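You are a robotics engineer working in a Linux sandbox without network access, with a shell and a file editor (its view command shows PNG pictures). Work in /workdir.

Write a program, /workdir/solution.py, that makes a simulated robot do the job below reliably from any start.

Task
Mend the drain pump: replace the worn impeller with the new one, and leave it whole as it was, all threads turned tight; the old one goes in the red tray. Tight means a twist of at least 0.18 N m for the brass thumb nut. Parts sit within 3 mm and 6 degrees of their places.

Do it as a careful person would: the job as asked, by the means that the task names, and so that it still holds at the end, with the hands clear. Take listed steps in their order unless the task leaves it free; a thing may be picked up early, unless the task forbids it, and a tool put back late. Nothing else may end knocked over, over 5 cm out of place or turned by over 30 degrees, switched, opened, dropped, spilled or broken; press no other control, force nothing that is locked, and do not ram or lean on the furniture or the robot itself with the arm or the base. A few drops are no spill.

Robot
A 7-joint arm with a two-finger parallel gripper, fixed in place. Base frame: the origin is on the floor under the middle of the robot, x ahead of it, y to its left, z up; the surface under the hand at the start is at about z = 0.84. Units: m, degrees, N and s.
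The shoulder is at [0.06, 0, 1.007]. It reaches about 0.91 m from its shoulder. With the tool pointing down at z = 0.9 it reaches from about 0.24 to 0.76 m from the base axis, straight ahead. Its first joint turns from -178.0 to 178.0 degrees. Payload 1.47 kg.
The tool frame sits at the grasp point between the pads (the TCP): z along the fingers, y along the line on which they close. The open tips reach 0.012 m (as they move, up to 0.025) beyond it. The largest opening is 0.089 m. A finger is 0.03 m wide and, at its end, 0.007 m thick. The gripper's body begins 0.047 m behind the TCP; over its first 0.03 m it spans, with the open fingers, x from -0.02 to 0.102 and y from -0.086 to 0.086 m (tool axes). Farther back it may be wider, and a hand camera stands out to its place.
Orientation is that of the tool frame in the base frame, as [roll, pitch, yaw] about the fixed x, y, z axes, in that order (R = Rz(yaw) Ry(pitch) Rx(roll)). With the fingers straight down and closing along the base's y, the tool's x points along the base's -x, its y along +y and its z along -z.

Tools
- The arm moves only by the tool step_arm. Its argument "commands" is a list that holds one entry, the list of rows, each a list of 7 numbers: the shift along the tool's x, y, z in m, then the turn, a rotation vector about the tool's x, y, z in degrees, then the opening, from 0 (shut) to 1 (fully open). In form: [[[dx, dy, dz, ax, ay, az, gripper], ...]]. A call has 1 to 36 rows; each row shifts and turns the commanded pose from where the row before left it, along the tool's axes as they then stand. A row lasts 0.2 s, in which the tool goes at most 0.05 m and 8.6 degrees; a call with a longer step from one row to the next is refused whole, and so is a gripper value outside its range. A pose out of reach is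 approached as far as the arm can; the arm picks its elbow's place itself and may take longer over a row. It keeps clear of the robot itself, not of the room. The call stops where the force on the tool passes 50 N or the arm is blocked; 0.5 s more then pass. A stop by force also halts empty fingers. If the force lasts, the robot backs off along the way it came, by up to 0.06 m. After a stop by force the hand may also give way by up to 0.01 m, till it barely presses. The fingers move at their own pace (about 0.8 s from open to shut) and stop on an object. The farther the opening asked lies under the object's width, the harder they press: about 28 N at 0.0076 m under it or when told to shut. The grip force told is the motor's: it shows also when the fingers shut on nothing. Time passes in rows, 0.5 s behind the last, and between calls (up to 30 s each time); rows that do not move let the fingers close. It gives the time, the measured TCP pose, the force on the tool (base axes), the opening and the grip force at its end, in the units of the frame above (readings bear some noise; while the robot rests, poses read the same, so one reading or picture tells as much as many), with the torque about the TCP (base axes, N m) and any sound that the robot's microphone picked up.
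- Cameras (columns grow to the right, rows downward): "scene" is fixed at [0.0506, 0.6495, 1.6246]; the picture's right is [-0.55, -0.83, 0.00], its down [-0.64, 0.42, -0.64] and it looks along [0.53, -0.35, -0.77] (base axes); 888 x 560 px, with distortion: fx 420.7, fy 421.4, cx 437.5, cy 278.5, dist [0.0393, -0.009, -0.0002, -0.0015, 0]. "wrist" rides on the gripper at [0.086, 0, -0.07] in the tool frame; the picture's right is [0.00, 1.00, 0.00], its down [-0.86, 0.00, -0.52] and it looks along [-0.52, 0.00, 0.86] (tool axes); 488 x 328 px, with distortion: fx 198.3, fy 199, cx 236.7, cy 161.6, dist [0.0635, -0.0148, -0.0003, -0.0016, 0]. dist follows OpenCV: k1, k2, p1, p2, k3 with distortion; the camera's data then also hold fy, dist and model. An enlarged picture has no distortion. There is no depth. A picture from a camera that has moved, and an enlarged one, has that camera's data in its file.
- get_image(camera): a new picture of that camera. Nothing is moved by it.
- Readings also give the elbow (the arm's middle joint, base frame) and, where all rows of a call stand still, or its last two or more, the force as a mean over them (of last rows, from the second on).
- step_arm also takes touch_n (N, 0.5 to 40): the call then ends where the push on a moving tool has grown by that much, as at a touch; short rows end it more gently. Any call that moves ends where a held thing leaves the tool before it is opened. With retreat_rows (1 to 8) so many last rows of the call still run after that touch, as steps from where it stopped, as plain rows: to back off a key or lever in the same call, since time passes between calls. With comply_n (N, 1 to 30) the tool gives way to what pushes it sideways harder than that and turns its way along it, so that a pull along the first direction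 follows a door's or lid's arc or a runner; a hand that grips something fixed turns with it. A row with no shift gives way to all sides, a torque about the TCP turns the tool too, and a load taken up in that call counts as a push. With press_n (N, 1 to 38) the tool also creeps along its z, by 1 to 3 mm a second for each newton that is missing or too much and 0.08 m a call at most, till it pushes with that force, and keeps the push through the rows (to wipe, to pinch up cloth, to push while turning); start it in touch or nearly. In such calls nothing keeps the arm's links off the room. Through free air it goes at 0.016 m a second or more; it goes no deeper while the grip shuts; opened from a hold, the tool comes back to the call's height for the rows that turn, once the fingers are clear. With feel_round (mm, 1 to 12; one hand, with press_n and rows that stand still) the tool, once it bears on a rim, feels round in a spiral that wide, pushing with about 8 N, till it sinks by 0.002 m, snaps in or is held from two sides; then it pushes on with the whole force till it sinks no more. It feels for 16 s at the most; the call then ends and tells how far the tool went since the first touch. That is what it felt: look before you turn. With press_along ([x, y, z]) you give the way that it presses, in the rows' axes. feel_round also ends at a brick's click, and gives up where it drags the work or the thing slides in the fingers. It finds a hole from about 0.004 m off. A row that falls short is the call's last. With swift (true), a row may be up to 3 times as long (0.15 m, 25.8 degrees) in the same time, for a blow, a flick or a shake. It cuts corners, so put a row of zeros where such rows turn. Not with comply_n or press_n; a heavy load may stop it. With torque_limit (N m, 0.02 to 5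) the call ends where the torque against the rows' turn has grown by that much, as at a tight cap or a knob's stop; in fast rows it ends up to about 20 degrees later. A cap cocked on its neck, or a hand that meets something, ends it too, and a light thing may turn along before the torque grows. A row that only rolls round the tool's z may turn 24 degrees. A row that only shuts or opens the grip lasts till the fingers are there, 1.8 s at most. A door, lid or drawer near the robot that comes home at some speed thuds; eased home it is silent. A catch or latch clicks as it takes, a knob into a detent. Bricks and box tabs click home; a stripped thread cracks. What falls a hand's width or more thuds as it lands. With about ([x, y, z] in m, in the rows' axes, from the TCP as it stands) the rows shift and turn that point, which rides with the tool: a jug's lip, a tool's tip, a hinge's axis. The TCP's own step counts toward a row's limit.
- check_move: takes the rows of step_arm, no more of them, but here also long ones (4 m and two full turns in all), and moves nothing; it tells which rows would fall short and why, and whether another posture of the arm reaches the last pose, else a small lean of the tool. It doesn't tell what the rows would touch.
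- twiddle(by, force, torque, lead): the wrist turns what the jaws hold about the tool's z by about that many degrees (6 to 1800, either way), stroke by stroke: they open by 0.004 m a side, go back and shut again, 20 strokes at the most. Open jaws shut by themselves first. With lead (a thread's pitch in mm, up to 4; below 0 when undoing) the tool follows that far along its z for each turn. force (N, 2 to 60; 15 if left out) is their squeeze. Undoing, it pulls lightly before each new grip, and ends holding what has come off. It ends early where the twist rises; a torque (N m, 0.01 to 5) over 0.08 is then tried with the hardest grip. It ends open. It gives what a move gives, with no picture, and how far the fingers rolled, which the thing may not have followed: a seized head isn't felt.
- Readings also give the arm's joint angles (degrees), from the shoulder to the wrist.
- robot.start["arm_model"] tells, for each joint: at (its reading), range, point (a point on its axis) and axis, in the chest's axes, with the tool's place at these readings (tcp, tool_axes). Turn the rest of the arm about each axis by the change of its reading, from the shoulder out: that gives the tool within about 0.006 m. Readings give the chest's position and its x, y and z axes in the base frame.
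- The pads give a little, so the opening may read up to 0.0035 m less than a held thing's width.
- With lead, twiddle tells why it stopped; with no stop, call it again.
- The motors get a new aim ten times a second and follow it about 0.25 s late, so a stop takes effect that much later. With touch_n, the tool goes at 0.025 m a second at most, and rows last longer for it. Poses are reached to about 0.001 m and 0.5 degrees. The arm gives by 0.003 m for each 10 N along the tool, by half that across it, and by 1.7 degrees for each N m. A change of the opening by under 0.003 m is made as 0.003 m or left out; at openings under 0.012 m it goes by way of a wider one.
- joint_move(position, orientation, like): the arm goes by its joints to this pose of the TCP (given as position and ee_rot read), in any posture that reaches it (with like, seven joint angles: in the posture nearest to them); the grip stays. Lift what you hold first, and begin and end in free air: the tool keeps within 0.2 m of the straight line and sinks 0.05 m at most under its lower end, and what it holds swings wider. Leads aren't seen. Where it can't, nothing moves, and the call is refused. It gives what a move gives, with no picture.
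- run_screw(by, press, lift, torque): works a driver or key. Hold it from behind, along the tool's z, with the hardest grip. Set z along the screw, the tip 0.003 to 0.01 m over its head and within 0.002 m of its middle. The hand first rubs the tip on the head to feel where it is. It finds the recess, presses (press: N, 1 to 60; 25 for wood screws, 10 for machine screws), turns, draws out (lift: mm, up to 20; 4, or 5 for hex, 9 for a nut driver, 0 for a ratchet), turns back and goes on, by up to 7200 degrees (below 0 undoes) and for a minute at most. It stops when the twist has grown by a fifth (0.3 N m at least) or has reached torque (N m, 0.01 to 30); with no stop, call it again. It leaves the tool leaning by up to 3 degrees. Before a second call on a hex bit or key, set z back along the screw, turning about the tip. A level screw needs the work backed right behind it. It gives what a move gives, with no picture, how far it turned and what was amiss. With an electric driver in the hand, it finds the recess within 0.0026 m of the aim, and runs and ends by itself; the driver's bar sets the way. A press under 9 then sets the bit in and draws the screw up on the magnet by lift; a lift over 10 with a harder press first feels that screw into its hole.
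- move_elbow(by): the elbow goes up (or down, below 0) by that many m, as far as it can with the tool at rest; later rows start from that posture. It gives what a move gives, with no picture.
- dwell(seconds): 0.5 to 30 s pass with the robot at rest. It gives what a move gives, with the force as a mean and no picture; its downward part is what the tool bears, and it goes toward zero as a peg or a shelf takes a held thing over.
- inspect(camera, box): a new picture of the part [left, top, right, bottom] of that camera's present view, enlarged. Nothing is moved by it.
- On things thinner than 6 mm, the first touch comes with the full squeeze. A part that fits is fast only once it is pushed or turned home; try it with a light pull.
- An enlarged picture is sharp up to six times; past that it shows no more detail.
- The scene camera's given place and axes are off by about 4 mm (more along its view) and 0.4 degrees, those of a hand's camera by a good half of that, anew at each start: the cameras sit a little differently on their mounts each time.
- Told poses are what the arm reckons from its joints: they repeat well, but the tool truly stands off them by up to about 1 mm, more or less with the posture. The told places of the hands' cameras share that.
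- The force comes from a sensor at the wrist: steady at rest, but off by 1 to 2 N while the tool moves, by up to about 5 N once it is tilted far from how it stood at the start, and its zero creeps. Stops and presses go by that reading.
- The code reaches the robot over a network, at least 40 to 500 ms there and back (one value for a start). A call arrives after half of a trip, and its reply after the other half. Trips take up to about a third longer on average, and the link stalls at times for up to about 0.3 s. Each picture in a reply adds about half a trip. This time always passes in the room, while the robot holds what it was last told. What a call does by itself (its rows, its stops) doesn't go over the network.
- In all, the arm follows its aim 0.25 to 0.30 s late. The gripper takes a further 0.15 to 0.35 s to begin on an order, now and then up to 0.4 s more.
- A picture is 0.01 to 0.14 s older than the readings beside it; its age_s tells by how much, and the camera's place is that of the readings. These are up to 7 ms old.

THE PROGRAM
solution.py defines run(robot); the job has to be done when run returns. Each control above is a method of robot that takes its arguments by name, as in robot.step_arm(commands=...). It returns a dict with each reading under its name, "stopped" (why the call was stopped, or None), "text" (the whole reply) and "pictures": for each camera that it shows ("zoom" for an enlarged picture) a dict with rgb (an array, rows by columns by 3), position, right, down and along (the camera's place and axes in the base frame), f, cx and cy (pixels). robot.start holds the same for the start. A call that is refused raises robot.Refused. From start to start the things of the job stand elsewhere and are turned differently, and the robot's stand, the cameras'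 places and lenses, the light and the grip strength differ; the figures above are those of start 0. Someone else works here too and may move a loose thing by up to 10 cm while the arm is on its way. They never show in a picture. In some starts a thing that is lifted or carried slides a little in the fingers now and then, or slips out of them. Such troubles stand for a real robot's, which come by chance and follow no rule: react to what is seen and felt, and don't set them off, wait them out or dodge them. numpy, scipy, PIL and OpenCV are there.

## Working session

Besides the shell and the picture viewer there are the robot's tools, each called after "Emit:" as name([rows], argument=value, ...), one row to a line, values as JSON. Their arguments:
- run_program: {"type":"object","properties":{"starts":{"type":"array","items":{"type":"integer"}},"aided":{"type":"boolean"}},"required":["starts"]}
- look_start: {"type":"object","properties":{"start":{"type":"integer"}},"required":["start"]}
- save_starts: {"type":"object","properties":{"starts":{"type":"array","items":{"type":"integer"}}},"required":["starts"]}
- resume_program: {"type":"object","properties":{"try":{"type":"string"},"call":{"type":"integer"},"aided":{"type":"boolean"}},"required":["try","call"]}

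Start 0 reads:
time: 0.0
position: [0.4652, -0.1624, 1.1401]
ee_rot: [-180.0, 0.0, -179.9]
wrist_force: [0.0, -0.1, 0.0]
torque: [0.01, 0.0, 0.0]
grip_width: 0.0887
gripper_force: 0.1
joint angles: [-51.6, -7.2, 27.0, 95.4, 3.3, 91.0, 155.3]
elbow: [0.0851, 0.0069, 1.3039]
chest position: [0.0001, 0.0002, 1.0072]
chest axes: [[1.0, 0.0004, 0.0], [-0.0004, 1.0, 0.0], [0.0, 0.0, 1.0]]
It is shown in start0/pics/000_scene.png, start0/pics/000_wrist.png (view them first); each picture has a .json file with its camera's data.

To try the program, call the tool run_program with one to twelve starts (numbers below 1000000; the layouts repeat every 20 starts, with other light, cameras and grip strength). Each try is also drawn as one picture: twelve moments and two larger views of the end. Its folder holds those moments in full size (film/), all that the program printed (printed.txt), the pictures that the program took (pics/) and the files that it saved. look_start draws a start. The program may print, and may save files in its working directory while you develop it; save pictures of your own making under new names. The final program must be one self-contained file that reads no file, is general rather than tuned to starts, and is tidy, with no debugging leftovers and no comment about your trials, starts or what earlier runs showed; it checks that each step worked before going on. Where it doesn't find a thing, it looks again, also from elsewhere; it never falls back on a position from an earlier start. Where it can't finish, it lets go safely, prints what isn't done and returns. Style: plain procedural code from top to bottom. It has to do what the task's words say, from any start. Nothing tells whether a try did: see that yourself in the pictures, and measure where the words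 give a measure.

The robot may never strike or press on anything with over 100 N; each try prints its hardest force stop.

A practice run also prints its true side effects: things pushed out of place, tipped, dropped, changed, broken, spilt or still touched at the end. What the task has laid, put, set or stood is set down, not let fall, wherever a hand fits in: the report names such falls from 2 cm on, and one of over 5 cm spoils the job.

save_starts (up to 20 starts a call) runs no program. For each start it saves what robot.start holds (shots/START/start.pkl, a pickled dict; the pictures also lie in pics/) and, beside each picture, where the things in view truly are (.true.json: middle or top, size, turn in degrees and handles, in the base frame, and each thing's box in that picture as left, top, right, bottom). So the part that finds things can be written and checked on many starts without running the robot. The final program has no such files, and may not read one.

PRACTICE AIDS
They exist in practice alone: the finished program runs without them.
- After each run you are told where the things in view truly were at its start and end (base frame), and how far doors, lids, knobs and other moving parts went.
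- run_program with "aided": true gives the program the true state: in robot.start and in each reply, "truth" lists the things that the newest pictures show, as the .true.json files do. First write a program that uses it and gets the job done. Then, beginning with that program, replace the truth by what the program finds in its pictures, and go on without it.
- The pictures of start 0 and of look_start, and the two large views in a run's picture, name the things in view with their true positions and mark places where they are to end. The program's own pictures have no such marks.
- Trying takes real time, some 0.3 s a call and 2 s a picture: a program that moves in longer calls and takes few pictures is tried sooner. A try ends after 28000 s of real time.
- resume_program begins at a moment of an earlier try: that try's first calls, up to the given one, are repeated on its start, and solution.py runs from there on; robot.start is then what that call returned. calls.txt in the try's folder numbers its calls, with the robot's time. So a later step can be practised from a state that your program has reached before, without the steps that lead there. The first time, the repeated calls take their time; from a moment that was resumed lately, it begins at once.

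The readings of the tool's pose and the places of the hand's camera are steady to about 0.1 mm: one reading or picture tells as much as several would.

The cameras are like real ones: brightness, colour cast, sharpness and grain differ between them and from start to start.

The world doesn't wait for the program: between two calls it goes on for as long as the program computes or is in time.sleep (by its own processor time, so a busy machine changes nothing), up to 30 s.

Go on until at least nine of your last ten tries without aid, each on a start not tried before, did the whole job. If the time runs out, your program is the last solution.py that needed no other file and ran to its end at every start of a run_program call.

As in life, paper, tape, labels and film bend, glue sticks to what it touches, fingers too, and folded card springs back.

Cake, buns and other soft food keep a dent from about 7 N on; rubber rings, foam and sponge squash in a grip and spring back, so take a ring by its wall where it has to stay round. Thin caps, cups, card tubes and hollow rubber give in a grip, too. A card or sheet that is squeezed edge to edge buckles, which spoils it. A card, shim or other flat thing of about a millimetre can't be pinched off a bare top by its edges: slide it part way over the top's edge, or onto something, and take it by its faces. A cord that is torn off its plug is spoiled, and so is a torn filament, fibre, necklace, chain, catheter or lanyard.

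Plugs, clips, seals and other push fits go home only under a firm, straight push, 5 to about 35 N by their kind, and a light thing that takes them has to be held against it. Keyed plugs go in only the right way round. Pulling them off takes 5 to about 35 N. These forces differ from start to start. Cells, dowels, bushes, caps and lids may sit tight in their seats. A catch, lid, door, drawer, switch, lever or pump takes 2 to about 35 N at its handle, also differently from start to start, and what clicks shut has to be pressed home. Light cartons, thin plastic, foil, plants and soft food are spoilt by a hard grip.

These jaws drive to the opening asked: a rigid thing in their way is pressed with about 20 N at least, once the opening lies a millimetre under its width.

```bash
cd /workdir; ls -laR . | head -50; cat start0/pics/*.json; nproc; python3 -c "import cv2, scipy, numpy; print(cv2.__version__, scipy.__version__, numpy.__version__)"
```

```text
.:
total 16
drwxr-xr-x  4 agent agent 4096 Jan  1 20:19 .
drwxr-xr-x 22 root  root  4096 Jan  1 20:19 ..
drwxr-xr-x  2 agent agent 4096 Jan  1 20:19 pics
drwxr-xr-x  3 agent agent 4096 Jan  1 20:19 start0

./pics:
total 8
drwxr-xr-x 2 agent agent 4096 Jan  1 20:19 .
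drwxr-xr-x 4 agent agent 4096 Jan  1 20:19 ..

./start0:
total 12
drwxr-xr-x 3 agent agent 4096 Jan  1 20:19 .
drwxr-xr-x 4 agent agent 4096 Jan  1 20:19 ..
drwxr-xr-x 2 agent agent 4096 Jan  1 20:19 pics

./start0/pics:
total 956
drwxr-xr-x 2 agent agent   4096 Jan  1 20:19 .
drwxr-xr-x 3 agent agent   4096 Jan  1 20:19 ..
-rw-r--r-- 1 agent agent    277 Jan  1  1970 000_scene.json
-rw-r--r-- 1 agent agent 733572 Jan  1  1970 000_scene.png
-rw-r--r-- 1 agent agent    277 Jan  1  1970 000_wrist.json
-rw-r--r-- 1 agent agent 224286 Jan  1  1970 000_wrist.png
{"position": [0.0506, 0.6495, 1.6246], "right": [-0.5527, -0.8334, 0.0], "down": [-0.6398, 0.4243, -0.6408], "along": [0.534, -0.3541, -0.7677], "f": 420.7, "cx": 437.5, "cy": 278.5, "fy": 421.4, "dist": [0.0393, -0.009, -0.0002, -0.0015, 0], "model": "radial", "age_s": 0.083}{"position": [0.3799, -0.1619, 1.2104], "right": [-0.0015, 1.0, -0.0008], "down": [0.8563, 0.0017, 0.5165], "along": [0.5165, 0.0002, -0.8563], "f": 198.3, "cx": 236.7, "cy": 161.6, "fy": 199.0, "dist": [0.0635, -0.0148, -0.0003, -0.0016, 0], "model": "radial", "age_s": 0.042}2
4.12.0 1.16.1 2.3.5
```

View /workdir/start0/pics/000_scene.png

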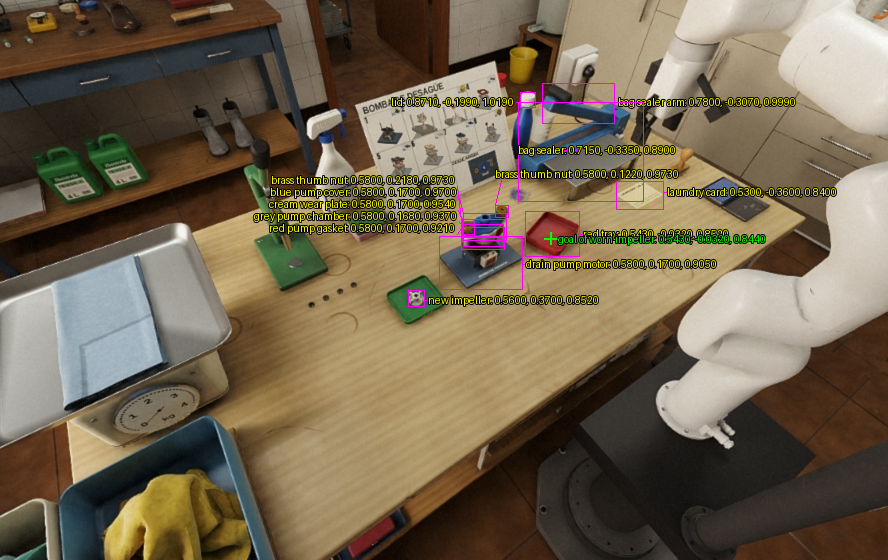

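View /workdir/start0/pics/000_wrist.png

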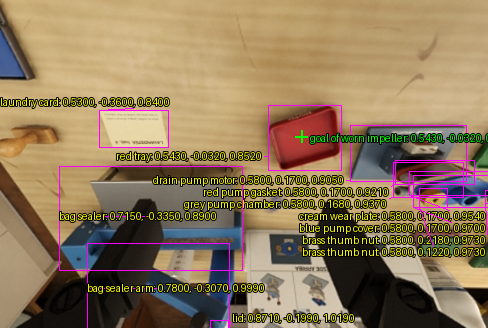

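Emit:
save_starts(starts=[0,1,2,3,4,5,6,7,8,9,10,11,12,13,14,15,16,17,18,19])

```text
shots/0: start.pkl, pics/000_scene.true.json, pics/000_wrist.true.json
shots/1: start.pkl, pics/000_scene.true.json, pics/000_wrist.true.json
shots/2: start.pkl, pics/000_scene.true.json, pics/000_wrist.true.json
shots/3: start.pkl, pics/000_scene.true.json, pics/000_wrist.true.json
shots/4: start.pkl, pics/000_scene.true.json, pics/000_wrist.true.json
shots/5: start.pkl, pics/000_scene.true.json, pics/000_wrist.true.json
shots/6: start.pkl, pics/000_scene.true.json, pics/000_wrist.true.json
shots/7: start.pkl, pics/000_scene.true.json, pics/000_wrist.true.json
shots/8: start.pkl, pics/000_scene.true.json, pics/000_wrist.true.json
shots/9: start.pkl, pics/000_scene.true.json, pics/000_wrist.true.json
shots/10: start.pkl, pics/000_scene.true.json, pics/000_wrist.true.json
shots/11: start.pkl, pics/000_scene.true.json, pics/000_wrist.true.json
shots/12: start.pkl, pics/000_scene.true.json, pics/000_wrist.true.json
shots/13: start.pkl, pics/000_scene.true.json, pics/000_wrist.true.json
shots/14: start.pkl, pics/000_scene.true.json, pics/000_wrist.true.json
shots/15: start.pkl, pics/000_scene.true.json, pics/000_wrist.true.json
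shots/16: start.pkl, pics/000_scene.true.json, pics/000_wrist.true.json
shots/17: start.pkl, pics/000_scene.true.json, pics/000_wrist.true.json
shots/18: start.pkl, pics/000_scene.true.json, pics/000_wrist.true.json
shots/19: start.pkl, pics/000_scene.true.json, pics/000_wrist.true.json
```

Emit:
look_start(start=1)

```text
time: 0.0
position: [0.3125, 0.2309, 1.2235]
ee_rot: [-180.0, 0.1, 180.0]
wrist_force: [0.0, 0.0, 0.0]
torque: [0.01, 0.0, -0.01]
grip_width: 0.0888
gripper_force: 0.0
joint angles: [41.9, -18.3, 0.4, 92.4, 0.1, 105.9, -137.7]
elbow: [0.0278, -0.0279, 1.302]
chest position: [-0.0001, 0.0001, 1.0069]
chest axes: [[1.0, 0.0004, 0.0], [-0.0004, 1.0, 0.0], [0.0, 0.0, 1.0]]
pictures: runs/002_start1/pics/000_scene.png, runs/002_start1/pics/000_wrist.png
```

```bash
cd /workdir; cat shots/0/pics/000_scene.true.json; echo; python3 -c "
import pickle
d=pickle.load(open('shots/0/start.pkl','rb'))
for k,v in d.items():
    if k=='pictures':
        for c,p in v.items(): print(c,{a:(b.shape if hasattr(b,'shape') else b) for a,b in p.items()})
    else: print(k,repr(v))
"; ls shots/0/pics
```

```text
{"time_s": 0.0, "things": [{"name": "new impeller", "centre": [0.56, 0.37, 0.852], "size": [0.036, 0.036, 0.016], "yaw": -70.0, "tilt": 0, "foot_top_z": [0.844, 0.86], "box": [408, 290, 424, 306]}, {"name": "red pump gasket", "centre": [0.58, 0.17, 0.921], "size": [0.12, 0.058, 0.006], "yaw": -90.0, "tilt": 0, "foot_top_z": [0.918, 0.924], "box": [461, 227, 504, 249]}, {"name": "grey pump chamber", "centre": [0.58, 0.168, 0.937], "size": [0.117, 0.056, 0.027], "yaw": -90.0, "tilt": 0, "foot_top_z": [0.924, 0.951], "box": [463, 224, 503, 246]}, {"name": "cream wear plate", "centre": [0.58, 0.17, 0.954], "size": [0.12, 0.058, 0.006], "yaw": -90.0, "tilt": 0, "foot_top_z":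 [0.951, 0.957], "box": [462, 219, 506, 240]}, {"name": "blue pump cover", "centre": [0.58, 0.17, 0.97], "size": [0.117, 0.054, 0.026], "yaw": -90.0, "tilt": 0, "foot_top_z": [0.957, 0.983], "box": [463, 213, 506, 237]}, {"name": "brass thumb nut", "centre": [0.58, 0.218, 0.973], "size": [0.027, 0.027, 0.02], "yaw": -90.0, "tilt": 0, "foot_top_z": [0.963, 0.983], "box": [461, 221, 474, 234]}, {"name": "brass thumb nut", "centre": [0.58, 0.122, 0.973], "size": [0.027, 0.027, 0.02], "yaw": -90.0, "tilt": 0, "foot_top_z": [0.963, 0.983], "box": [495, 205, 508, 217]}, {"name": "pump scrap", "top": [0.543, -0.032, 0.844], "size": [0.114, 0.094], "yaw": -70.0}, {"name": "red tray", "centre": [0.543, -0.032, 0.852], "size": [0.12, 0.1, 0.025], "yaw": -70.0, "tilt": 0, "foot_top_z": [0.84, 0.865], "box": [525, 211, 579, 256]}, {"name": "laundry card", "centre": [0.53, -0.36, 0.84], "size": [0.11, 0.075, 0.001], "yaw": -90.0, "tilt": 0, "foot_top_z": [0.84, 0.841], "box": [616, 181, 663, 209]}, {"name": "bag sealer arm", "centre": [0.78, -0.307, 0.999], "handles": [[0.78, -0.225, 1.08]], "moves": "turns", "axis": [-1.0, 0.0, 0.0], "pivot": [0.78, -0.485, 0.925], "now": -0.0, "shut_open": [0.0, 24.0], "box": [542, 83, 614, 123]}, {"name": "lid", "centre": [0.871, -0.199, 1.019], "size": [0.038, 0.038, 0.024], "yaw": 101.0, "tilt": 0, "foot_top_z": [1.007, 1.031], "box": [520, 92, 535, 107]}, {"name": "bag sealer", "centre": [0.715, -0.335, 0.89], "size": [0.37, 0.21, 0.1], "yaw": -90.0, "tilt": 0, "foot_top_z": [0.84, 0.94], "box": [518, 102, 643, 201]}, {"name": "drain pump motor", "centre": [0.58, 0.17, 0.905], "size": [0.17, 0.12, 0.13], "yaw": -90.0, "tilt": 0, "foot_top_z": [0.84, 0.969], "box": [439, 236, 522, 289]}]}
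stopped None
text 'time: 0.0\nposition: [0.4652, -0.1624, 1.1401]\nee_rot: [-180.0, 0.0, -179.9]\nwrist_force: [0.0, -0.1, 0.0]\ntorque: [0.01, 0.0, 0.0]\ngrip_width: 0.0887\ngripper_force: 0.1\njoint angles: [-51.6, -7.2, 27.0, 95.4, 3.3, 91.0, 155.3]\nelbow: [0.0851, 0.0069, 1.3039]\nchest position: [0.0001, 0.0002, 1.0072]\nchest axes: [[1.0, 0.0004, 0.0], [-0.0004, 1.0, 0.0], [0.0, 0.0, 1.0]]'
time 0.0
position [0.4652, -0.1624, 1.1401]
ee_rot [-180.0, 0.0, -179.9]
wrist_force [0.0, -0.1, 0.0]
torque [0.01, 0.0, 0.0]
grip_width 0.0887
gripper_force 0.1
joint angles [-51.6, -7.2, 27.0, 95.4, 3.3, 91.0, 155.3]
elbow [0.0851, 0.0069, 1.3039]
chest position [0.0001, 0.0002, 1.0072]
chest axes [[1.0, 0.0004, 0.0], [-0.0004, 1.0, 0.0], [0.0, 0.0, 1.0]]
scene {'position': (3,), 'right': (3,), 'down': (3,), 'along': (3,), 'f': 420.7, 'cx': 437.5, 'cy': 278.5, 'fy': 421.4, 'dist': (5,), 'model': 'radial', 'age_s': 0.083, 'rgb': (560, 888, 3)}
wrist {'position': (3,), 'right': (3,), 'down': (3,), 'along': (3,), 'f': 198.3, 'cx': 236.7, 'cy': 161.6, 'fy': 199.0, 'dist': (5,), 'model': 'radial', 'age_s': 0.042, 'rgb': (328, 488, 3)}
arm_model {'at': [-51.57, -7.22, 27.04, 95.43, 3.28, 91.05, 155.31], 'range': [[-175.0, 175.0], [-116.0, 118.0], [-175.0, 175.0], [-3.0, 181.0], [-175.0, 175.0], [-95.0, 178.0], [-175.0, 175.0]], 'point': [[0.06, 0.0, 0.0], [0.06, 0.0, 0.0], [0.0371, 0.0289, 0.2907], [0.0846, 0.0073, 0.2966], [0.3965, -0.1309, 0.3799], [0.3965, -0.1309, 0.3799], [0.4655, -0.1626, 0.2829]], 'axis': [[0.0, 0.0, 1.0], [0.7833, 0.6216, 0.0], [-0.0781, 0.0985, 0.9921], [0.4174, 0.9069, -0.0571], [0.9087, -0.4171, 0.0175], [0.4172, 0.9088, 0.0], [-0.0007, 0.0003, -1.0]], 'slides': [False, False, False, False, False, False, False], 'tcp': [0.4654, -0.1626, 0.1331], 'tool_axes':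 [[-1.0, -0.0005, 0.0007], [-0.0005, 1.0, 0.0003], [-0.0007, 0.0003, -1.0]]}
000_scene.json
000_scene.png
000_scene.true.json
000_wrist.json
000_wrist.png
000_wrist.true.json
```

View /workdir/runs/002_start1/pics/000_scene.png

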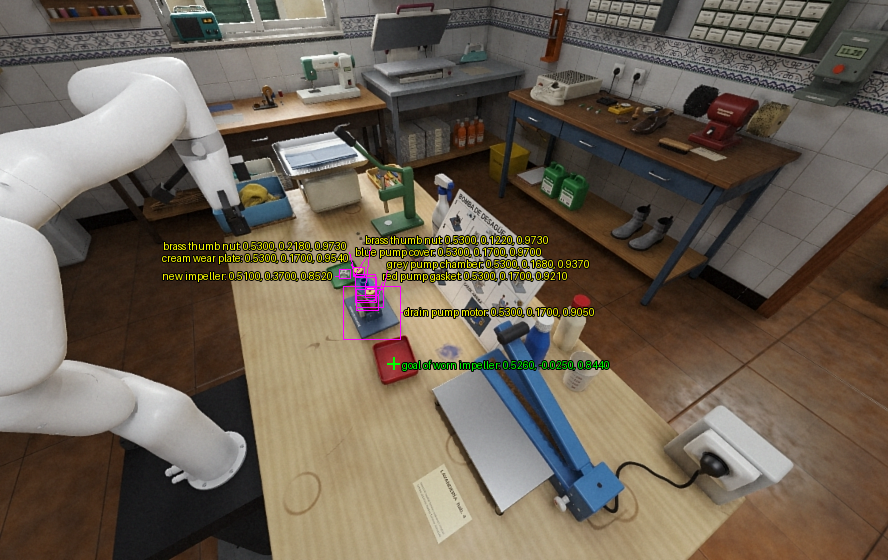

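```bash
cd /workdir; python3 -c "
import json,pickle
for s in range(20):
    d=pickle.load(open(f'shots/{s}/start.pkl','rb'))
    t=json.load(open(f'shots/{s}/pics/000_scene.true.json'))['things']
    print('---',s,d['position'],d['ee_rot'],d['joint angles'],'cam',d['pictures']['scene']['position'],d['pictures']['scene']['f'],d['pictures']['wrist']['f'], d['pictures']['scene']['rgb'].shape, d['pictures']['wrist']['rgb'].shape)
    for x in t:
        if 'centre' in x and 'size' in x and 'sealer' not in x['name'] and x['name'] not in('lid',): print('   ',x['name'],x['centre'],x['size'],x.get('yaw'),x.get('foot_top_z'))
"
```

```text
--- 0 [0.4652, -0.1624, 1.1401] [-180.0, 0.0, -179.9] [-51.6, -7.2, 27.0, 95.4, 3.3, 91.0, 155.3] cam [0.0506 0.6495 1.6246] 420.7 198.3 (560, 888, 3) (328, 488, 3)
    new impeller [0.56, 0.37, 0.852] [0.036, 0.036, 0.016] -70.0 [0.844, 0.86]
    red pump gasket [0.58, 0.17, 0.921] [0.12, 0.058, 0.006] -90.0 [0.918, 0.924]
    grey pump chamber [0.58, 0.168, 0.937] [0.117, 0.056, 0.027] -90.0 [0.924, 0.951]
    cream wear plate [0.58, 0.17, 0.954] [0.12, 0.058, 0.006] -90.0 [0.951, 0.957]
    blue pump cover [0.58, 0.17, 0.97] [0.117, 0.054, 0.026] -90.0 [0.957, 0.983]
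    brass thumb nut [0.58, 0.218, 0.973] [0.027, 0.027, 0.02] -90.0 [0.963, 0.983]
    brass thumb nut [0.58, 0.122, 0.973] [0.027, 0.027, 0.02] -90.0 [0.963, 0.983]
    red tray [0.543, -0.032, 0.852] [0.12, 0.1, 0.025] -70.0 [0.84, 0.865]
    laundry card [0.53, -0.36, 0.84] [0.11, 0.075, 0.001] -90.0 [0.84, 0.841]
    drain pump motor [0.58, 0.17, 0.905] [0.17, 0.12, 0.13] -90.0 [0.84, 0.969]
--- 1 [0.3125, 0.2309, 1.2235] [-180.0, 0.1, 180.0] [41.9, -18.3, 0.4, 92.4, 0.1, 105.9, -137.7] cam [ 0.4005 -0.4992  1.6246] 327.7 198.3 (560, 888, 3) (328, 488, 3)
    new impeller [0.51, 0.37, 0.852] [0.036, 0.036, 0.016] -70.0 [0.844, 0.86]
    red pump gasket [0.53, 0.17, 0.921] [0.12, 0.058, 0.006] -90.0 [0.918, 0.924]
    grey pump chamber [0.53, 0.168, 0.937] [0.117, 0.056, 0.027] -90.0 [0.924, 0.951]
    cream wear plate [0.53, 0.17, 0.954] [0.12, 0.058, 0.006] -90.0 [0.951, 0.957]
    blue pump cover [0.53, 0.17, 0.97] [0.117, 0.054, 0.026] -90.0 [0.957, 0.983]
    brass thumb nut [0.53, 0.218, 0.973] [0.027, 0.027, 0.02] -90.0 [0.963, 0.983]
    brass thumb nut [0.53, 0.122, 0.973] [0.027, 0.027, 0.02] -90.0 [0.963, 0.983]
    drain pump motor [0.53, 0.17, 0.905] [0.17, 0.12, 0.13] -90.0 [0.84, 0.969]
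--- 2 [0.4599, 0.0497, 1.1533] [180.0, 0.0, -180.0] [87.8, -31.2, -56.2, 97.7, -26.0, 99.9, -148.9] cam [0.0499 0.4991 1.6247] 322.6 198.3 (560, 888, 3) (328, 488, 3)
    new impeller [0.56, 0.32, 0.852] [0.036, 0.036, 0.016] -70.0 [0.844, 0.86]
    red pump gasket [0.58, 0.12, 0.921] [0.12, 0.058, 0.006] -90.0 [0.918, 0.924]
    grey pump chamber [0.58, 0.118, 0.937] [0.117, 0.056, 0.027] -90.0 [0.924, 0.951]
    cream wear plate [0.58, 0.12, 0.954] [0.12, 0.058, 0.006] -90.0 [0.951, 0.957]
    blue pump cover [0.58, 0.12, 0.97] [0.117, 0.054, 0.026] -90.0 [0.957, 0.983]
    brass thumb nut [0.58, 0.168, 0.973] [0.027, 0.027, 0.02] -90.0 [0.963, 0.983]
    brass thumb nut [0.58, 0.072, 0.973] [0.027, 0.027, 0.02] -90.0 [0.963, 0.983]
    drain pump motor [0.58, 0.12, 0.905] [0.17, 0.12, 0.13] -90.0 [0.84, 0.969]
    red tray [0.538, -0.091, 0.852] [0.12, 0.1, 0.025] -90.0 [0.84, 0.865]
    green spares tray [0.56, 0.32, 0.847] [0.11, 0.1, 0.014] -90.0 [0.84, 0.854]
--- 3 [0.3899, -0.0391, 1.2373] [180.0, 0.1, -180.0] [-99.6, -43.1, 43.7, 86.8, 34.0, 122.2, 135.1] cam [ 0.2208 -0.4997  1.6247] 432.0 198.3 (560, 888, 3) (328, 488, 3)
    new impeller [0.56, 0.12, 0.852] [0.036, 0.036, 0.016] -70.0 [0.844, 0.86]
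    red pump gasket [0.58, -0.08, 0.921] [0.12, 0.058, 0.006] -90.0 [0.918, 0.924]
    grey pump chamber [0.58, -0.082, 0.937] [0.117, 0.056, 0.027] -90.0 [0.924, 0.951]
    cream wear plate [0.58, -0.08, 0.954] [0.12, 0.058, 0.006] -90.0 [0.951, 0.957]
    blue pump cover [0.58, -0.08, 0.97] [0.117, 0.054, 0.026] -90.0 [0.957, 0.983]
    brass thumb nut [0.58, -0.032, 0.973] [0.027, 0.027, 0.02] -90.0 [0.963, 0.983]
    brass thumb nut [0.58, -0.128, 0.973] [0.027, 0.027, 0.02] -90.0 [0.963, 0.983]
    drain pump motor [0.58, -0.08, 0.905] [0.17, 0.12, 0.13] -90.0 [0.84, 0.969]
--- 4 [0.3819, -0.0872, 1.2276] [-179.9, 0.0, -179.9] [-101.1, -40.5, 43.7, 90.0, 30.6, 117.9, 130.3] cam [0.0511 0.4999 1.6249] 356.4 198.3 (560, 888, 3) (328, 488, 3)
    new impeller [0.56, 0.37, 0.852] [0.036, 0.036, 0.016] -70.0 [0.844, 0.86]
    red pump gasket [0.58, 0.17, 0.921] [0.12, 0.058, 0.006] -90.0 [0.918, 0.924]
    grey pump chamber [0.58, 0.168, 0.937] [0.117, 0.056, 0.027] -90.0 [0.924, 0.951]
    cream wear plate [0.58, 0.17, 0.954] [0.12, 0.058, 0.006] -90.0 [0.951, 0.957]
    blue pump cover [0.58, 0.17, 0.97] [0.117, 0.054, 0.026] -90.0 [0.957, 0.983]
    brass thumb nut [0.58, 0.218, 0.973] [0.027, 0.027, 0.02] -90.0 [0.963, 0.983]
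    brass thumb nut [0.58, 0.122, 0.973] [0.027, 0.027, 0.02] -90.0 [0.963, 0.983]
    red tray [0.57, -0.019, 0.852] [0.12, 0.1, 0.025] -74.0 [0.84, 0.865]
--- 5 [0.481, -0.0948, 1.1864] [-179.9, -0.1, -180.0] [-123.7, -46.5, 60.2, 81.5, 45.0, 117.3, 131.1] cam [ 0.3999 -0.4996  1.6244] 399.3 198.3 (560, 888, 3) (328, 488, 3)
    new impeller [0.622, -0.17, 0.852] [0.036, 0.036, 0.016] -115.0 [0.844, 0.86]
    red pump gasket [0.495, -0.325, 0.921] [0.12, 0.058, 0.006] -135.0 [0.918, 0.924]
    grey pump chamber [0.493, -0.327, 0.937] [0.117, 0.056, 0.027] -135.0 [0.924, 0.951]
    cream wear plate [0.495, -0.325, 0.954] [0.12, 0.058, 0.006] -135.0 [0.951, 0.957]
    blue pump cover [0.495, -0.325, 0.97] [0.117, 0.054, 0.026] -135.0 [0.957, 0.983]
    brass thumb nut [0.529, -0.291, 0.973] [0.027, 0.027, 0.02] -135.0 [0.963, 0.983]
    brass thumb nut [0.461, -0.359, 0.973] [0.027, 0.027, 0.02] -135.0 [0.963, 0.983]
    green spares tray [0.622, -0.17, 0.847] [0.11, 0.1, 0.014] -135.0 [0.84, 0.854]
    drain pump motor [0.495, -0.325, 0.905] [0.17, 0.12, 0.13] -135.0 [0.84, 0.969]
--- 6 [0.3587, 0.2703, 1.1399] [-180.0, 0.0, -179.9] [42.4, -13.0, -0.2, 102.2, -0.1, 90.8, -137.8] cam [0.4    0.6494 1.6245] 439.8 198.3 (560, 888, 3) (328, 488, 3)
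    new impeller [0.51, 0.47, 0.852] [0.036, 0.036, 0.016] -70.0 [0.844, 0.86]
    red pump gasket [0.53, 0.27, 0.921] [0.12, 0.058, 0.006] -90.0 [0.918, 0.924]
    grey pump chamber [0.53, 0.268, 0.937] [0.117, 0.056, 0.027] -90.0 [0.924, 0.951]
    cream wear plate [0.53, 0.27, 0.954] [0.12, 0.058, 0.006] -90.0 [0.951, 0.957]
    blue pump cover [0.53, 0.27, 0.97] [0.117, 0.054, 0.026] -90.0 [0.957, 0.983]
    brass thumb nut [0.53, 0.318, 0.973] [0.027, 0.027, 0.02] -90.0 [0.963, 0.983]
    brass thumb nut [0.53, 0.222, 0.973] [0.027, 0.027, 0.02] -90.0 [0.963, 0.983]
    drain pump motor [0.53, 0.27, 0.905] [0.17, 0.12, 0.13] -90.0 [0.84, 0.969]
    green spares tray [0.51, 0.47, 0.847] [0.11, 0.1, 0.014] -90.0 [0.84, 0.854]
    red tray [0.533, 0.082, 0.852] [0.12, 0.1, 0.025] -90.0 [0.84, 0.865]
--- 7 [0.3369, 0.1781, 1.2254] [180.0, 0.0, -179.9] [60.0, -21.9, -18.4, 93.6, -7.1, 107.2, -139.3] cam [0.0505 0.6493 1.6246] 398.6 198.3 (560, 888, 3) (328, 488, 3)
    new impeller [0.56, 0.42, 0.852] [0.036, 0.036, 0.016] -70.0 [0.844, 0.86]
    red pump gasket [0.58, 0.22, 0.921] [0.12, 0.058, 0.006] -90.0 [0.918, 0.924]
    grey pump chamber [0.58, 0.218, 0.937] [0.117, 0.056, 0.027] -90.0 [0.924, 0.951]
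    cream wear plate [0.58, 0.22, 0.954] [0.12, 0.058, 0.006] -90.0 [0.951, 0.957]
    blue pump cover [0.58, 0.22, 0.97] [0.117, 0.054, 0.026] -90.0 [0.957, 0.983]
    brass thumb nut [0.58, 0.268, 0.973] [0.027, 0.027, 0.02] -90.0 [0.963, 0.983]
    brass thumb nut [0.58, 0.172, 0.973] [0.027, 0.027, 0.02] -90.0 [0.963, 0.983]
    drain pump motor [0.58, 0.22, 0.905] [0.17, 0.12, 0.13] -90.0 [0.84, 0.969]
--- 8 [0.383, 0.2601, 1.2026] [-180.0, 0.0, 180.0] [37.8, -6.5, 0.9, 84.8, 0.1, 101.7, -141.3] cam [0.0505 0.6499 1.6244] 335.1 198.3 (560, 888, 3) (328, 488, 3)
    new impeller [0.51, 0.47, 0.852] [0.036, 0.036, 0.016] -70.0 [0.844, 0.86]
    red pump gasket [0.53, 0.27, 0.921] [0.12, 0.058, 0.006] -90.0 [0.918, 0.924]
    grey pump chamber [0.53, 0.267, 0.937] [0.117, 0.056, 0.027] -90.0 [0.924, 0.951]
    cream wear plate [0.53, 0.27, 0.954] [0.12, 0.058, 0.006] -90.0 [0.951, 0.957]
    blue pump cover [0.53, 0.27, 0.97] [0.117, 0.054, 0.026] -90.0 [0.957, 0.983]
    brass thumb nut [0.53, 0.318, 0.973] [0.027, 0.027, 0.02] -90.0 [0.963, 0.983]
    brass thumb nut [0.53, 0.222, 0.973] [0.027, 0.027, 0.02] -90.0 [0.963, 0.983]
    drain pump motor [0.53, 0.27, 0.905] [0.17, 0.12, 0.13] -90.0 [0.84, 0.969]
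    red tray [0.457, 0.067, 0.852] [0.12, 0.1, 0.025] -78.0 [0.84, 0.865]
    green spares tray [0.51, 0.47, 0.847] [0.11, 0.1, 0.014] -90.0 [0.84, 0.854]
--- 9 [0.4364, -0.1528, 1.157] [179.9, 0.0, 180.0] [-47.7, -12.4, 21.5, 97.7, 4.6, 93.9, 153.7] cam [0.2206 0.4993 1.6246] 385.2 198.3 (560, 888, 3) (328, 488, 3)
    new impeller [0.61, 0.37, 0.852] [0.036, 0.036, 0.016] -70.0 [0.844, 0.86]
    red pump gasket [0.63, 0.17, 0.921] [0.12, 0.058, 0.006] -90.0 [0.918, 0.924]
    grey pump chamber [0.63, 0.168, 0.937] [0.117, 0.056, 0.027] -90.0 [0.924, 0.951]
    cream wear plate [0.63, 0.17, 0.954] [0.12, 0.058, 0.006] -90.0 [0.951, 0.957]
    blue pump cover [0.63, 0.17, 0.97] [0.117, 0.054, 0.026] -90.0 [0.957, 0.983]
    brass thumb nut [0.63, 0.218, 0.973] [0.027, 0.027, 0.02] -90.0 [0.963, 0.983]
    brass thumb nut [0.63, 0.122, 0.973] [0.027, 0.027, 0.02] -90.0 [0.963, 0.983]
    red tray [0.627, -0.027, 0.852] [0.12, 0.1, 0.025] -78.0 [0.84, 0.865]
    laundry card [0.58, -0.36, 0.84] [0.11, 0.075, 0.001] -90.0 [0.84, 0.841]
--- 10 [0.3538, -0.0538, 1.2364] [180.0, -0.1, -179.8] [-88.0, -40.8, 37.0, 92.6, 26.7, 119.1, 135.3] cam [0.0511 0.4999 1.6248] 324.2 198.3 (560, 888, 3) (328, 488, 3)
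    new impeller [0.61, 0.32, 0.852] [0.036, 0.036, 0.016] -70.0 [0.844, 0.86]
    red pump gasket [0.63, 0.12, 0.921] [0.12, 0.058, 0.006] -90.0 [0.918, 0.924]
    grey pump chamber [0.63, 0.118, 0.937] [0.117, 0.056, 0.027] -90.0 [0.924, 0.951]
    cream wear plate [0.63, 0.12, 0.954] [0.12, 0.058, 0.006] -90.0 [0.951, 0.957]
    blue pump cover [0.63, 0.12, 0.97] [0.117, 0.054, 0.026] -90.0 [0.957, 0.983]
    brass thumb nut [0.63, 0.168, 0.973] [0.027, 0.027, 0.02] -90.0 [0.963, 0.983]
    brass thumb nut [0.63, 0.072, 0.973] [0.027, 0.027, 0.02] -90.0 [0.963, 0.983]
--- 11 [0.4131, 0.0303, 1.2369] [-180.0, 0.0, -179.9] [89.9, -33.7, -48.6, 84.5, -27.7, 116.4, -146.6] cam [0.3996 0.6493 1.6246] 331.7 198.3 (560, 888, 3) (328, 488, 3)
    new impeller [0.51, 0.37, 0.852] [0.036, 0.036, 0.016] -70.0 [0.844, 0.86]
    red pump gasket [0.53, 0.17, 0.921] [0.12, 0.058, 0.006] -90.0 [0.918, 0.924]
    grey pump chamber [0.53, 0.168, 0.937] [0.117, 0.056, 0.027] -90.0 [0.924, 0.951]
    cream wear plate [0.53, 0.17, 0.954] [0.12, 0.058, 0.006] -90.0 [0.951, 0.957]
    blue pump cover [0.53, 0.17, 0.97] [0.117, 0.054, 0.026] -90.0 [0.957, 0.983]
    brass thumb nut [0.53, 0.218, 0.973] [0.027, 0.027, 0.02] -90.0 [0.963, 0.983]
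    brass thumb nut [0.53, 0.122, 0.973] [0.027, 0.027, 0.02] -90.0 [0.963, 0.983]
    red tray [0.519, -0.02, 0.852] [0.12, 0.1, 0.025] -61.0 [0.84, 0.865]
    drain pump motor [0.53, 0.17, 0.905] [0.17, 0.12, 0.13] -90.0 [0.84, 0.969]
--- 12 [0.4351, -0.1286, 1.1764] [-180.0, 0.0, 180.0] [-43.5, -13.0, 20.2, 95.0, 4.5, 97.3, 156.8] cam [0.2208 0.4998 1.6247] 392.7 198.3 (560, 888, 3) (328, 488, 3)
    new impeller [0.61, 0.32, 0.852] [0.036, 0.036, 0.016] -70.0 [0.844, 0.86]
    red pump gasket [0.63, 0.12, 0.921] [0.12, 0.058, 0.006] -90.0 [0.918, 0.924]
    grey pump chamber [0.63, 0.118, 0.937] [0.117, 0.056, 0.027] -90.0 [0.924, 0.951]
    cream wear plate [0.63, 0.12, 0.954] [0.12, 0.058, 0.006] -90.0 [0.951, 0.957]
    blue pump cover [0.63, 0.12, 0.97] [0.117, 0.054, 0.026] -90.0 [0.957, 0.983]
    brass thumb nut [0.63, 0.168, 0.973] [0.027, 0.027, 0.02] -90.0 [0.963, 0.983]
    brass thumb nut [0.63, 0.072, 0.973] [0.027, 0.027, 0.02] -90.0 [0.963, 0.983]
    red tray [0.616, -0.061, 0.852] [0.12, 0.1, 0.025] -88.0 [0.84, 0.865]
    drain pump motor [0.63, 0.12, 0.905] [0.17, 0.12, 0.13] -90.0 [0.84, 0.969]
--- 13 [0.3599, 0.0158, 1.2084] [179.8, 0.0, 179.7] [85.4, -47.6, -37.6, 99.1, -30.5, 117.9, -137.2] cam [0.0505 0.4992 1.6248] 389.0 198.3 (560, 888, 3) (328, 488, 3)
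    new impeller [0.61, 0.27, 0.852] [0.036, 0.036, 0.016] -70.0 [0.844, 0.86]
    red pump gasket [0.63, 0.07, 0.921] [0.12, 0.058, 0.006] -90.0 [0.918, 0.924]
    grey pump chamber [0.63, 0.068, 0.937] [0.117, 0.056, 0.027] -90.0 [0.924, 0.951]
    cream wear plate [0.63, 0.07, 0.954] [0.12, 0.058, 0.006] -90.0 [0.951, 0.957]
    blue pump cover [0.63, 0.07, 0.97] [0.117, 0.054, 0.026] -90.0 [0.957, 0.983]
    brass thumb nut [0.63, 0.118, 0.973] [0.027, 0.027, 0.02] -90.0 [0.963, 0.983]
    brass thumb nut [0.63, 0.022, 0.973] [0.027, 0.027, 0.02] -90.0 [0.963, 0.983]
    drain pump motor [0.63, 0.07, 0.905] [0.17, 0.12, 0.13] -90.0 [0.84, 0.969]
--- 14 [0.1967, 0.3385, 1.2306] [179.9, 0.0, -179.9] [67.0, -13.4, 0.8, 86.6, 0.2, 106.7, -112.3] cam [0.3998 0.4998 1.6243] 418.6 198.3 (560, 888, 3) (328, 488, 3)
    new impeller [0.51, 0.37, 0.852] [0.036, 0.036, 0.016] -70.0 [0.844, 0.86]
    red pump gasket [0.53, 0.17, 0.921] [0.12, 0.058, 0.006] -90.0 [0.918, 0.924]
    grey pump chamber [0.53, 0.168, 0.937] [0.117, 0.056, 0.027] -90.0 [0.924, 0.951]
    cream wear plate [0.53, 0.17, 0.954] [0.12, 0.058, 0.006] -90.0 [0.951, 0.957]
    blue pump cover [0.53, 0.17, 0.97] [0.117, 0.054, 0.026] -90.0 [0.957, 0.983]
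    brass thumb nut [0.53, 0.218, 0.973] [0.027, 0.027, 0.02] -90.0 [0.963, 0.983]
    brass thumb nut [0.53, 0.122, 0.973] [0.027, 0.027, 0.02] -90.0 [0.963, 0.983]
--- 15 [0.3903, -0.0371, 1.2103] [-179.9, -0.1, -179.9] [-85.4, -39.5, 42.6, 95.0, 27.8, 113.5, 141.8] cam [0.2207 0.4994 1.6248] 437.4 198.3 (560, 888, 3) (328, 488, 3)
    new impeller [0.61, 0.32, 0.852] [0.036, 0.036, 0.016] -70.0 [0.844, 0.86]
    red pump gasket [0.63, 0.12, 0.921] [0.12, 0.058, 0.006] -90.0 [0.918, 0.924]
    grey pump chamber [0.63, 0.118, 0.937] [0.117, 0.056, 0.027] -90.0 [0.924, 0.951]
    cream wear plate [0.63, 0.12, 0.954] [0.12, 0.058, 0.006] -90.0 [0.951, 0.957]
    blue pump cover [0.63, 0.12, 0.97] [0.117, 0.054, 0.026] -90.0 [0.957, 0.983]
    brass thumb nut [0.63, 0.168, 0.973] [0.027, 0.027, 0.02] -90.0 [0.963, 0.983]
    brass thumb nut [0.63, 0.072, 0.973] [0.027, 0.027, 0.02] -90.0 [0.963, 0.983]
    red tray [0.624, -0.078, 0.852] [0.12, 0.1, 0.025] -86.0 [0.84, 0.865]
    drain pump motor [0.63, 0.12, 0.905] [0.17, 0.12, 0.13] -90.0 [0.84, 0.969]
--- 16 [0.3822, -0.0117, 1.1377] [-179.9, 0.0, 180.0] [-79.5, -50.0, 41.9, 112.5, 32.1, 106.3, 140.4] cam [0.3996 0.6495 1.6245] 454.9 198.3 (560, 888, 3) (328, 488, 3)
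    new impeller [0.56, 0.42, 0.852] [0.036, 0.036, 0.016] -70.0 [0.844, 0.86]
    red pump gasket [0.58, 0.22, 0.921] [0.12, 0.058, 0.006] -90.0 [0.918, 0.924]
    grey pump chamber [0.58, 0.218, 0.937] [0.117, 0.056, 0.027] -90.0 [0.924, 0.951]
    cream wear plate [0.58, 0.22, 0.954] [0.12, 0.058, 0.006] -90.0 [0.951, 0.957]
    blue pump cover [0.58, 0.22, 0.97] [0.117, 0.054, 0.026] -90.0 [0.957, 0.983]
    brass thumb nut [0.58, 0.268, 0.973] [0.027, 0.027, 0.02] -90.0 [0.963, 0.983]
    brass thumb nut [0.58, 0.172, 0.973] [0.027, 0.027, 0.02] -90.0 [0.963, 0.983]
    red tray [0.535, 0.012, 0.852] [0.12, 0.1, 0.025] -99.0 [0.84, 0.865]
    drain pump motor [0.58, 0.22, 0.905] [0.17, 0.12, 0.13] -90.0 [0.84, 0.969]
    laundry card [0.53, -0.31, 0.84] [0.11, 0.075, 0.001] -90.0 [0.84, 0.841]
--- 17 [0.3377, -0.1394, 1.2372] [-180.0, 0.0, 180.0] [-96.2, -34.9, 37.2, 91.6, 22.6, 115.7, 125.9] cam [0.0508 0.6493 1.625 ] 347.8 198.3 (560, 888, 3) (328, 488, 3)
    new impeller [0.51, 0.42, 0.852] [0.036, 0.036, 0.016] -70.0 [0.844, 0.86]
    red pump gasket [0.53, 0.22, 0.921] [0.12, 0.058, 0.006] -90.0 [0.918, 0.924]
    grey pump chamber [0.53, 0.218, 0.937] [0.117, 0.056, 0.027] -90.0 [0.924, 0.951]
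    cream wear plate [0.53, 0.22, 0.954] [0.12, 0.058, 0.006] -90.0 [0.951, 0.957]
    blue pump cover [0.53, 0.22, 0.97] [0.117, 0.054, 0.026] -90.0 [0.957, 0.983]
    brass thumb nut [0.53, 0.268, 0.973] [0.027, 0.027, 0.02] -90.0 [0.963, 0.983]
    brass thumb nut [0.53, 0.172, 0.973] [0.027, 0.027, 0.02] -90.0 [0.963, 0.983]
--- 18 [0.3045, 0.0991, 1.1902] [179.9, 0.0, -180.0] [64.5, -40.1, -22.0, 110.0, -14.6, 107.4, -137.2] cam [ 0.2208 -0.4995  1.6247] 395.7 198.3 (560, 888, 3) (328, 488, 3)
    new impeller [0.56, 0.12, 0.852] [0.036, 0.036, 0.016] -70.0 [0.844, 0.86]
    red pump gasket [0.58, -0.08, 0.921] [0.12, 0.058, 0.006] -90.0 [0.918, 0.924]
    grey pump chamber [0.58, -0.082, 0.937] [0.117, 0.056, 0.027] -90.0 [0.924, 0.951]
    cream wear plate [0.58, -0.08, 0.954] [0.12, 0.058, 0.006] -90.0 [0.951, 0.957]
    blue pump cover [0.58, -0.08, 0.97] [0.117, 0.054, 0.026] -90.0 [0.957, 0.983]
    brass thumb nut [0.58, -0.032, 0.973] [0.027, 0.027, 0.02] -90.0 [0.963, 0.983]
    brass thumb nut [0.58, -0.128, 0.973] [0.027, 0.027, 0.02] -90.0 [0.963, 0.983]
    green spares tray [0.56, 0.12, 0.847] [0.11, 0.1, 0.014] -90.0 [0.84, 0.854]
--- 19 [0.3241, -0.2771, 1.2224] [180.0, 0.0, -179.9] [-25.9, -11.3, -16.7, 85.6, -3.4, 105.3, 136.8] cam [0.0498 0.4991 1.6248] 348.0 198.3 (560, 888, 3) (328, 488, 3)
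    new impeller [0.56, 0.12, 0.852] [0.036, 0.036, 0.016] -70.0 [0.844, 0.86]
    red pump gasket [0.58, -0.08, 0.921] [0.12, 0.058, 0.006] -90.0 [0.918, 0.924]
    grey pump chamber [0.58, -0.082, 0.937] [0.117, 0.056, 0.027] -90.0 [0.924, 0.951]
    cream wear plate [0.58, -0.08, 0.954] [0.12, 0.058, 0.006] -90.0 [0.951, 0.957]
    blue pump cover [0.58, -0.08, 0.97] [0.117, 0.054, 0.026] -90.0 [0.957, 0.983]
    brass thumb nut [0.58, -0.032, 0.973] [0.027, 0.027, 0.02] -90.0 [0.963, 0.983]
    brass thumb nut [0.58, -0.128, 0.973] [0.027, 0.027, 0.02] -90.0 [0.963, 0.983]
    red tray [0.541, -0.291, 0.852] [0.12, 0.1, 0.025] -88.0 [0.84, 0.865]
```

```bash
mkdir -p /workdir/dev && cd /workdir && cat > dev/base.py <<'EOF'
import numpy as np, cv2, pickle
from scipy.spatial.transform import Rotation as Rot

class S: pass
st = S()

def rot_of(r):
    return Rot.from_euler('xyz', r['ee_rot'], degrees=True).as_matrix()

def down(yaw, tilt=0.0):
    """tool down; yaw: heading of the tool's -x; tilt about tool y"""
    return Rot.from_euler('z', yaw, degrees=True).as_matrix() @ np.diag([-1., 1, -1]) @ Rot.from_euler('y', tilt, degrees=True).as_matrix()

def note(r):
    st.r = r
    st.p = np.array(r['position'], float)
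    st.R = rot_of(r)
    return r

def rows_to(p0, R0, p1, R1, g, step=0.04, turn=8.0):
    rv = Rot.from_matrix(R0.T @ R1).as_rotvec()
    n = int(max(1, np.ceil(np.linalg.norm(p1 - p0) / step), np.ceil(np.degrees(np.linalg.norm(rv)) / turn)))
    rows = []
    for i in range(n):
        Ri = R0 @ Rot.from_rotvec(rv * i / n).as_matrix()
        rows.append([*(Ri.T @ (p1 - p0) / n), *np.degrees(rv / n), g])
    return [[float(v) for v in r] for r in rows]

def move(p, R=None, g=None, step=0.04, **kw):
    R = st.R if R is None else R
    if g is not None: st.g = g
    rows = rows_to(st.p, st.R, np.array(p, float), R, st.g, step)
    for i in range(0, len(rows), 36):
        r = note(st.robot.step_arm(commands=[rows[i:i+36]], **kw))
        if r['stopped']: break
    return r

def keep(name, r):
    pickle.dump(r, open(name + '.pkl', 'wb'))
    for c, pic in r.get('pictures', {}).items():
        cv2.imwrite(f'{name}_{c}.png', pic['rgb'][..., ::-1])

def begin(robot):
    st.robot = robot
    note(robot.start)
    st.g = 1.0
EOF
cat > dev/e1.py <<'EOF'
def run(robot):
    begin(robot)
    print(robot.start.keys(), robot.start.get('truth'))
    r = robot.inspect(camera='scene', box=[350, 55, 520, 200]); keep('card_scene', r); print(r['text'])
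    r = robot.inspect(camera='scene', box=[430, 195, 530, 295]); keep('pump_scene', r); print(r['text'])
    r = move([0.58, 0.17, 1.14], down(0)); keep('a', r); print(r['text']); print(r.keys())
    r = move([0.58, 0.17, 1.04], down(0)); keep('b', r); print(r['text'])
    r = robot.get_image(camera='wrist'); keep('b2', r); print(r['text'])
    r = robot.inspect(camera='wrist', box=[140, 60, 340, 220]); keep('b3', r); print(r['text'], {k: v for k, v in r['pictures']['zoom'].items() if k != 'rgb'})
    r = move([0.62, 0.10, 1.12], down(0, -30)); keep('c', r); print(r['text'])
    r = robot.get_image(camera='wrist'); keep('c2', r)
    r = robot.inspect(camera='wrist', box=[100, 100, 400, 328]); keep('c3', r)
EOF
cat dev/base.py dev/e1.py > solution.py
```

```text
(no output)
```

Emit:
run_program(starts=[0], aided=true)

```text
start 0: the program ran to its end; ended at 7 s after 9 calls; force stops 0; side effects: none; picture: runs/003_start0/film.png
truly, at the start (base frame, m): new impeller middle [0.56, 0.37, 0.852], turned -70.0 degrees; red pump gasket middle [0.58, 0.17, 0.921], turned -90.0 degrees; grey pump chamber middle [0.58, 0.168, 0.937], turned -90.0 degrees; cream wear plate middle [0.58, 0.17, 0.954], turned -90.0 degrees; blue pump cover middle [0.58, 0.17, 0.97], turned -90.0 degrees; brass thumb nut middle [0.58, 0.218, 0.973], turned -90.0 degrees; brass thumb nut middle [0.58, 0.122, 0.973], turned -90.0 degrees; pump scrap top [0.543, -0.032, 0.844], turned -70.0 degrees; red tray middle [0.543, -0.032, 0.852], turned -70.0 degrees; laundry card middle [0.53, -0.36, 0.84], turned -90.0 degrees; bag sealer arm middle [0.78, -0.307, 0.999], turned to -0.0 degrees (shut 0.0, open 24.0); lid middle [0.871, -0.199, 1.019], turned 101.0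 degrees; bag sealer middle [0.715, -0.335, 0.89], turned -90.0 degrees; drain pump motor middle [0.58, 0.17, 0.905], turned -90.0 degrees
truly, at the end (base frame, m): new impeller middle [0.56, 0.37, 0.852], turned -70.0 degrees; red pump gasket middle [0.58, 0.17, 0.921], turned -90.0 degrees; grey pump chamber middle [0.58, 0.168, 0.937], turned -90.0 degrees; cream wear plate middle [0.58, 0.17, 0.954], turned -90.0 degrees; blue pump cover middle [0.58, 0.17, 0.97], turned -90.0 degrees; brass thumb nut middle [0.58, 0.218, 0.973], turned -90.0 degrees; brass thumb nut middle [0.58, 0.122, 0.973], turned -90.0 degrees; pump scrap top [0.543, -0.032, 0.844], turned -70.0 degrees; drain pump motor middle [0.58, 0.17, 0.905], turned -90.0 degrees; red tray middle [0.543, -0.032, 0.852], turned -70.0 degrees; drain pump leaflet middle [0.905, 0.072, 0.973], turned -90.0 degrees; green spares tray middle [0.56, 0.37, 0.847], turned -90.0 degrees; lid middle [0.871, -0.199, 1.019], turned 101.0 degrees; spray bottle trigger middle [0.95, 0.334, 1.065], turned to -0.0 degrees (shut 0.0, open 20.0); sponge middle [0.83, 0.35, 0.856]; hand wash bottle middle [0.871, -0.199, 0.934], turned 101.0 degrees
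truly, parts that move: bag sealer arm turns from 0 (shut) to 24 (open) degrees: -0 at the start, -0 to -0 on the way, -0 at the end; spray bottle trigger turns from 0 (shut) to 20 (open) degrees: -0 at the start, -0 to -0 on the way, -0 at the end; stud press lever turns from 0 (shut) to 38 (open) degrees: -0 at the start, -0 to -0 on the way, -0 at the end
-0.307, 0.999], 'handles': [[0.78, -0.225, 1.08]], 'moves': 'turns', 'axis': [-1.0, 0.0, 0.0], 'pivot': [0.78, -0.485, 0.925], 'now': -0.0, 'shut_open': [0.0, 24.0]}, {'name': 'lid', 'centre': [0.871, -0.199, 1.019], 'size': [0.038, 0.038, 0.024], 'yaw': 101.0, 'tilt': 0, 'foot_top_z': [1.007, 1.031]}, {'name': 'bag sealer', 'centre': [0.715, -0.335, 0.89], 'size': [0.37, 0.21, 0.1], 'yaw': -90.0, 'tilt': 0, 'foot_top_z': [0.84, 0.94]}, {'name': 'drain pump motor', 'centre': [0.58, 0.17, 0.905], 'size': [0.17, 0.12, 0.13], 'yaw': -90.0, 'tilt': 0, 'foot_top_z': [0.84, 0.969]}]
3.94 times; it has an f, cx and cy of its own
5.64 times; it has an f, cx and cy of its own
time: 3.4
position: [0.5807, 0.1686, 1.1407]
ee_rot: [-179.8, 0.0, 179.9]
wrist_force: [0.1, -0.4, 0.9]
torque: [0.02, 0.04, 0.01]
grip_width: 0.0887
gripper_force: 0.0
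joint angles: [-116.8, -40.5, 94.4, 62.1, 42.8, 108.1, 175.2]
elbow: [0.1937, 0.1489, 1.2271]
joints allow a turn about the tool's z of: [0.0, -360.0]
chest position: [0.0001, 0.0001, 1.0072]
chest axes: [[1.0, 0.0, 0.0001], [0.0, 1.0, 0.0001], [-0.0001, -0.0001, 1.0]]
dict_keys(['stopped', 'text', 'time', 'position', 'ee_rot', 'wrist_force', 'torque', 'grip_width', 'gripper_force', 'joint angles', 'elbow', "joints allow a turn about the tool's z of", 'chest position', 'chest axes', 'truth', 'pictures'])
time: 4.7
position: [0.5801, 0.1707, 1.0399]
ee_rot: [-180.0, 0.0, -179.9]
wrist_force: [0.4, 0.1, 0.2]
torque: [-0.02, 0.05, 0.01]
grip_width: 0.0887
gripper_force: 0.1
joint angles: [-104.1, -44.8, 90.9, 84.9, 44.9, 93.0, 170.1]
elbow: [0.1618, 0.188, 1.214]
joints allow a turn about the tool's z of: [10.0, -360.0]
chest position: [0.0001, 0.0002, 1.0072]
chest axes: [[1.0, 0.0, 0.0], [0.0, 1.0, 0.0], [0.0, 0.0, 1.0]]
taken
2.08 times; it has an f, cx and cy of its own {'position': array([0.4941, 0.1717, 1.1094]), 'right': array([-2.1e-03,  1.0e+00, -4.0e-04]), 'down': array([0.856 , 0.002 , 0.5169]), 'along': array([ 5.169e-01,  7.000e-04, -8.560e-01]), 'f': 412.2, 'cx': 236.8, 'cy': 207.1, 'age_s': 0.027}
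time: 6.8
position: [0.6195, 0.1003, 1.119]
ee_rot: [179.5, 29.8, 179.7]
wrist_force: [-0.5, 2.0, -0.6]
torque: [-0.28, -0.1, -0.15]
grip_width: 0.0887
gripper_force: 0.1
joint angles: [-86.4, -44.0, 71.6, 104.6, 52.4, 64.0, 158.1]
elbow: [0.0979, 0.194, 1.2289]
joints allow a turn about the tool's z of: [20.0, -360.0]
chest position: [0.0001, 0.0002, 1.0072]
chest axes: [[1.0, 0.0, 0.0], [0.0, 1.0, 0.0], [0.0, 0.0, 1.0]]
```

```bash
cd /workdir; ls -R runs/003_start0; cat runs/003_start0/calls.txt
```

```text
runs/003_start0:
a.pkl
b.pkl
b2.pkl
b2_wrist.png
b3.pkl
b3_zoom.png
c.pkl
c2.pkl
c2_wrist.png
c3.pkl
c3_zoom.png
calls.txt
card_scene.pkl
card_scene_zoom.png
film
film.png
pics
printed.txt
pump_scene.pkl
pump_scene_zoom.png
solution.py

runs/003_start0/film:
00_0s.png
01_0s.png
02_0s.png
03_5s.png
04_5s.png
05_5s.png
06_5s.png
07_5s.png
08_5s.png
09_7s.png
10_7s.png
11_7s.png

runs/003_start0/pics:
000_scene.json
000_scene.png
000_wrist.json
000_wrist.png
001_zoom.json
001_zoom.png
002_zoom.json
002_zoom.png
005_wrist.json
005_wrist.png
006_zoom.json
006_zoom.png
009_wrist.json
009_wrist.png
010_zoom.json
010_zoom.png
1 0.1 s inspect
2 0.3 s inspect
3 3.4 s step_arm
4 4.7 s step_arm
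5 4.8 s get_image
6 5.0 s inspect
7 6.8 s step_arm
8 6.9 s get_image
9 7.1 s inspect
```

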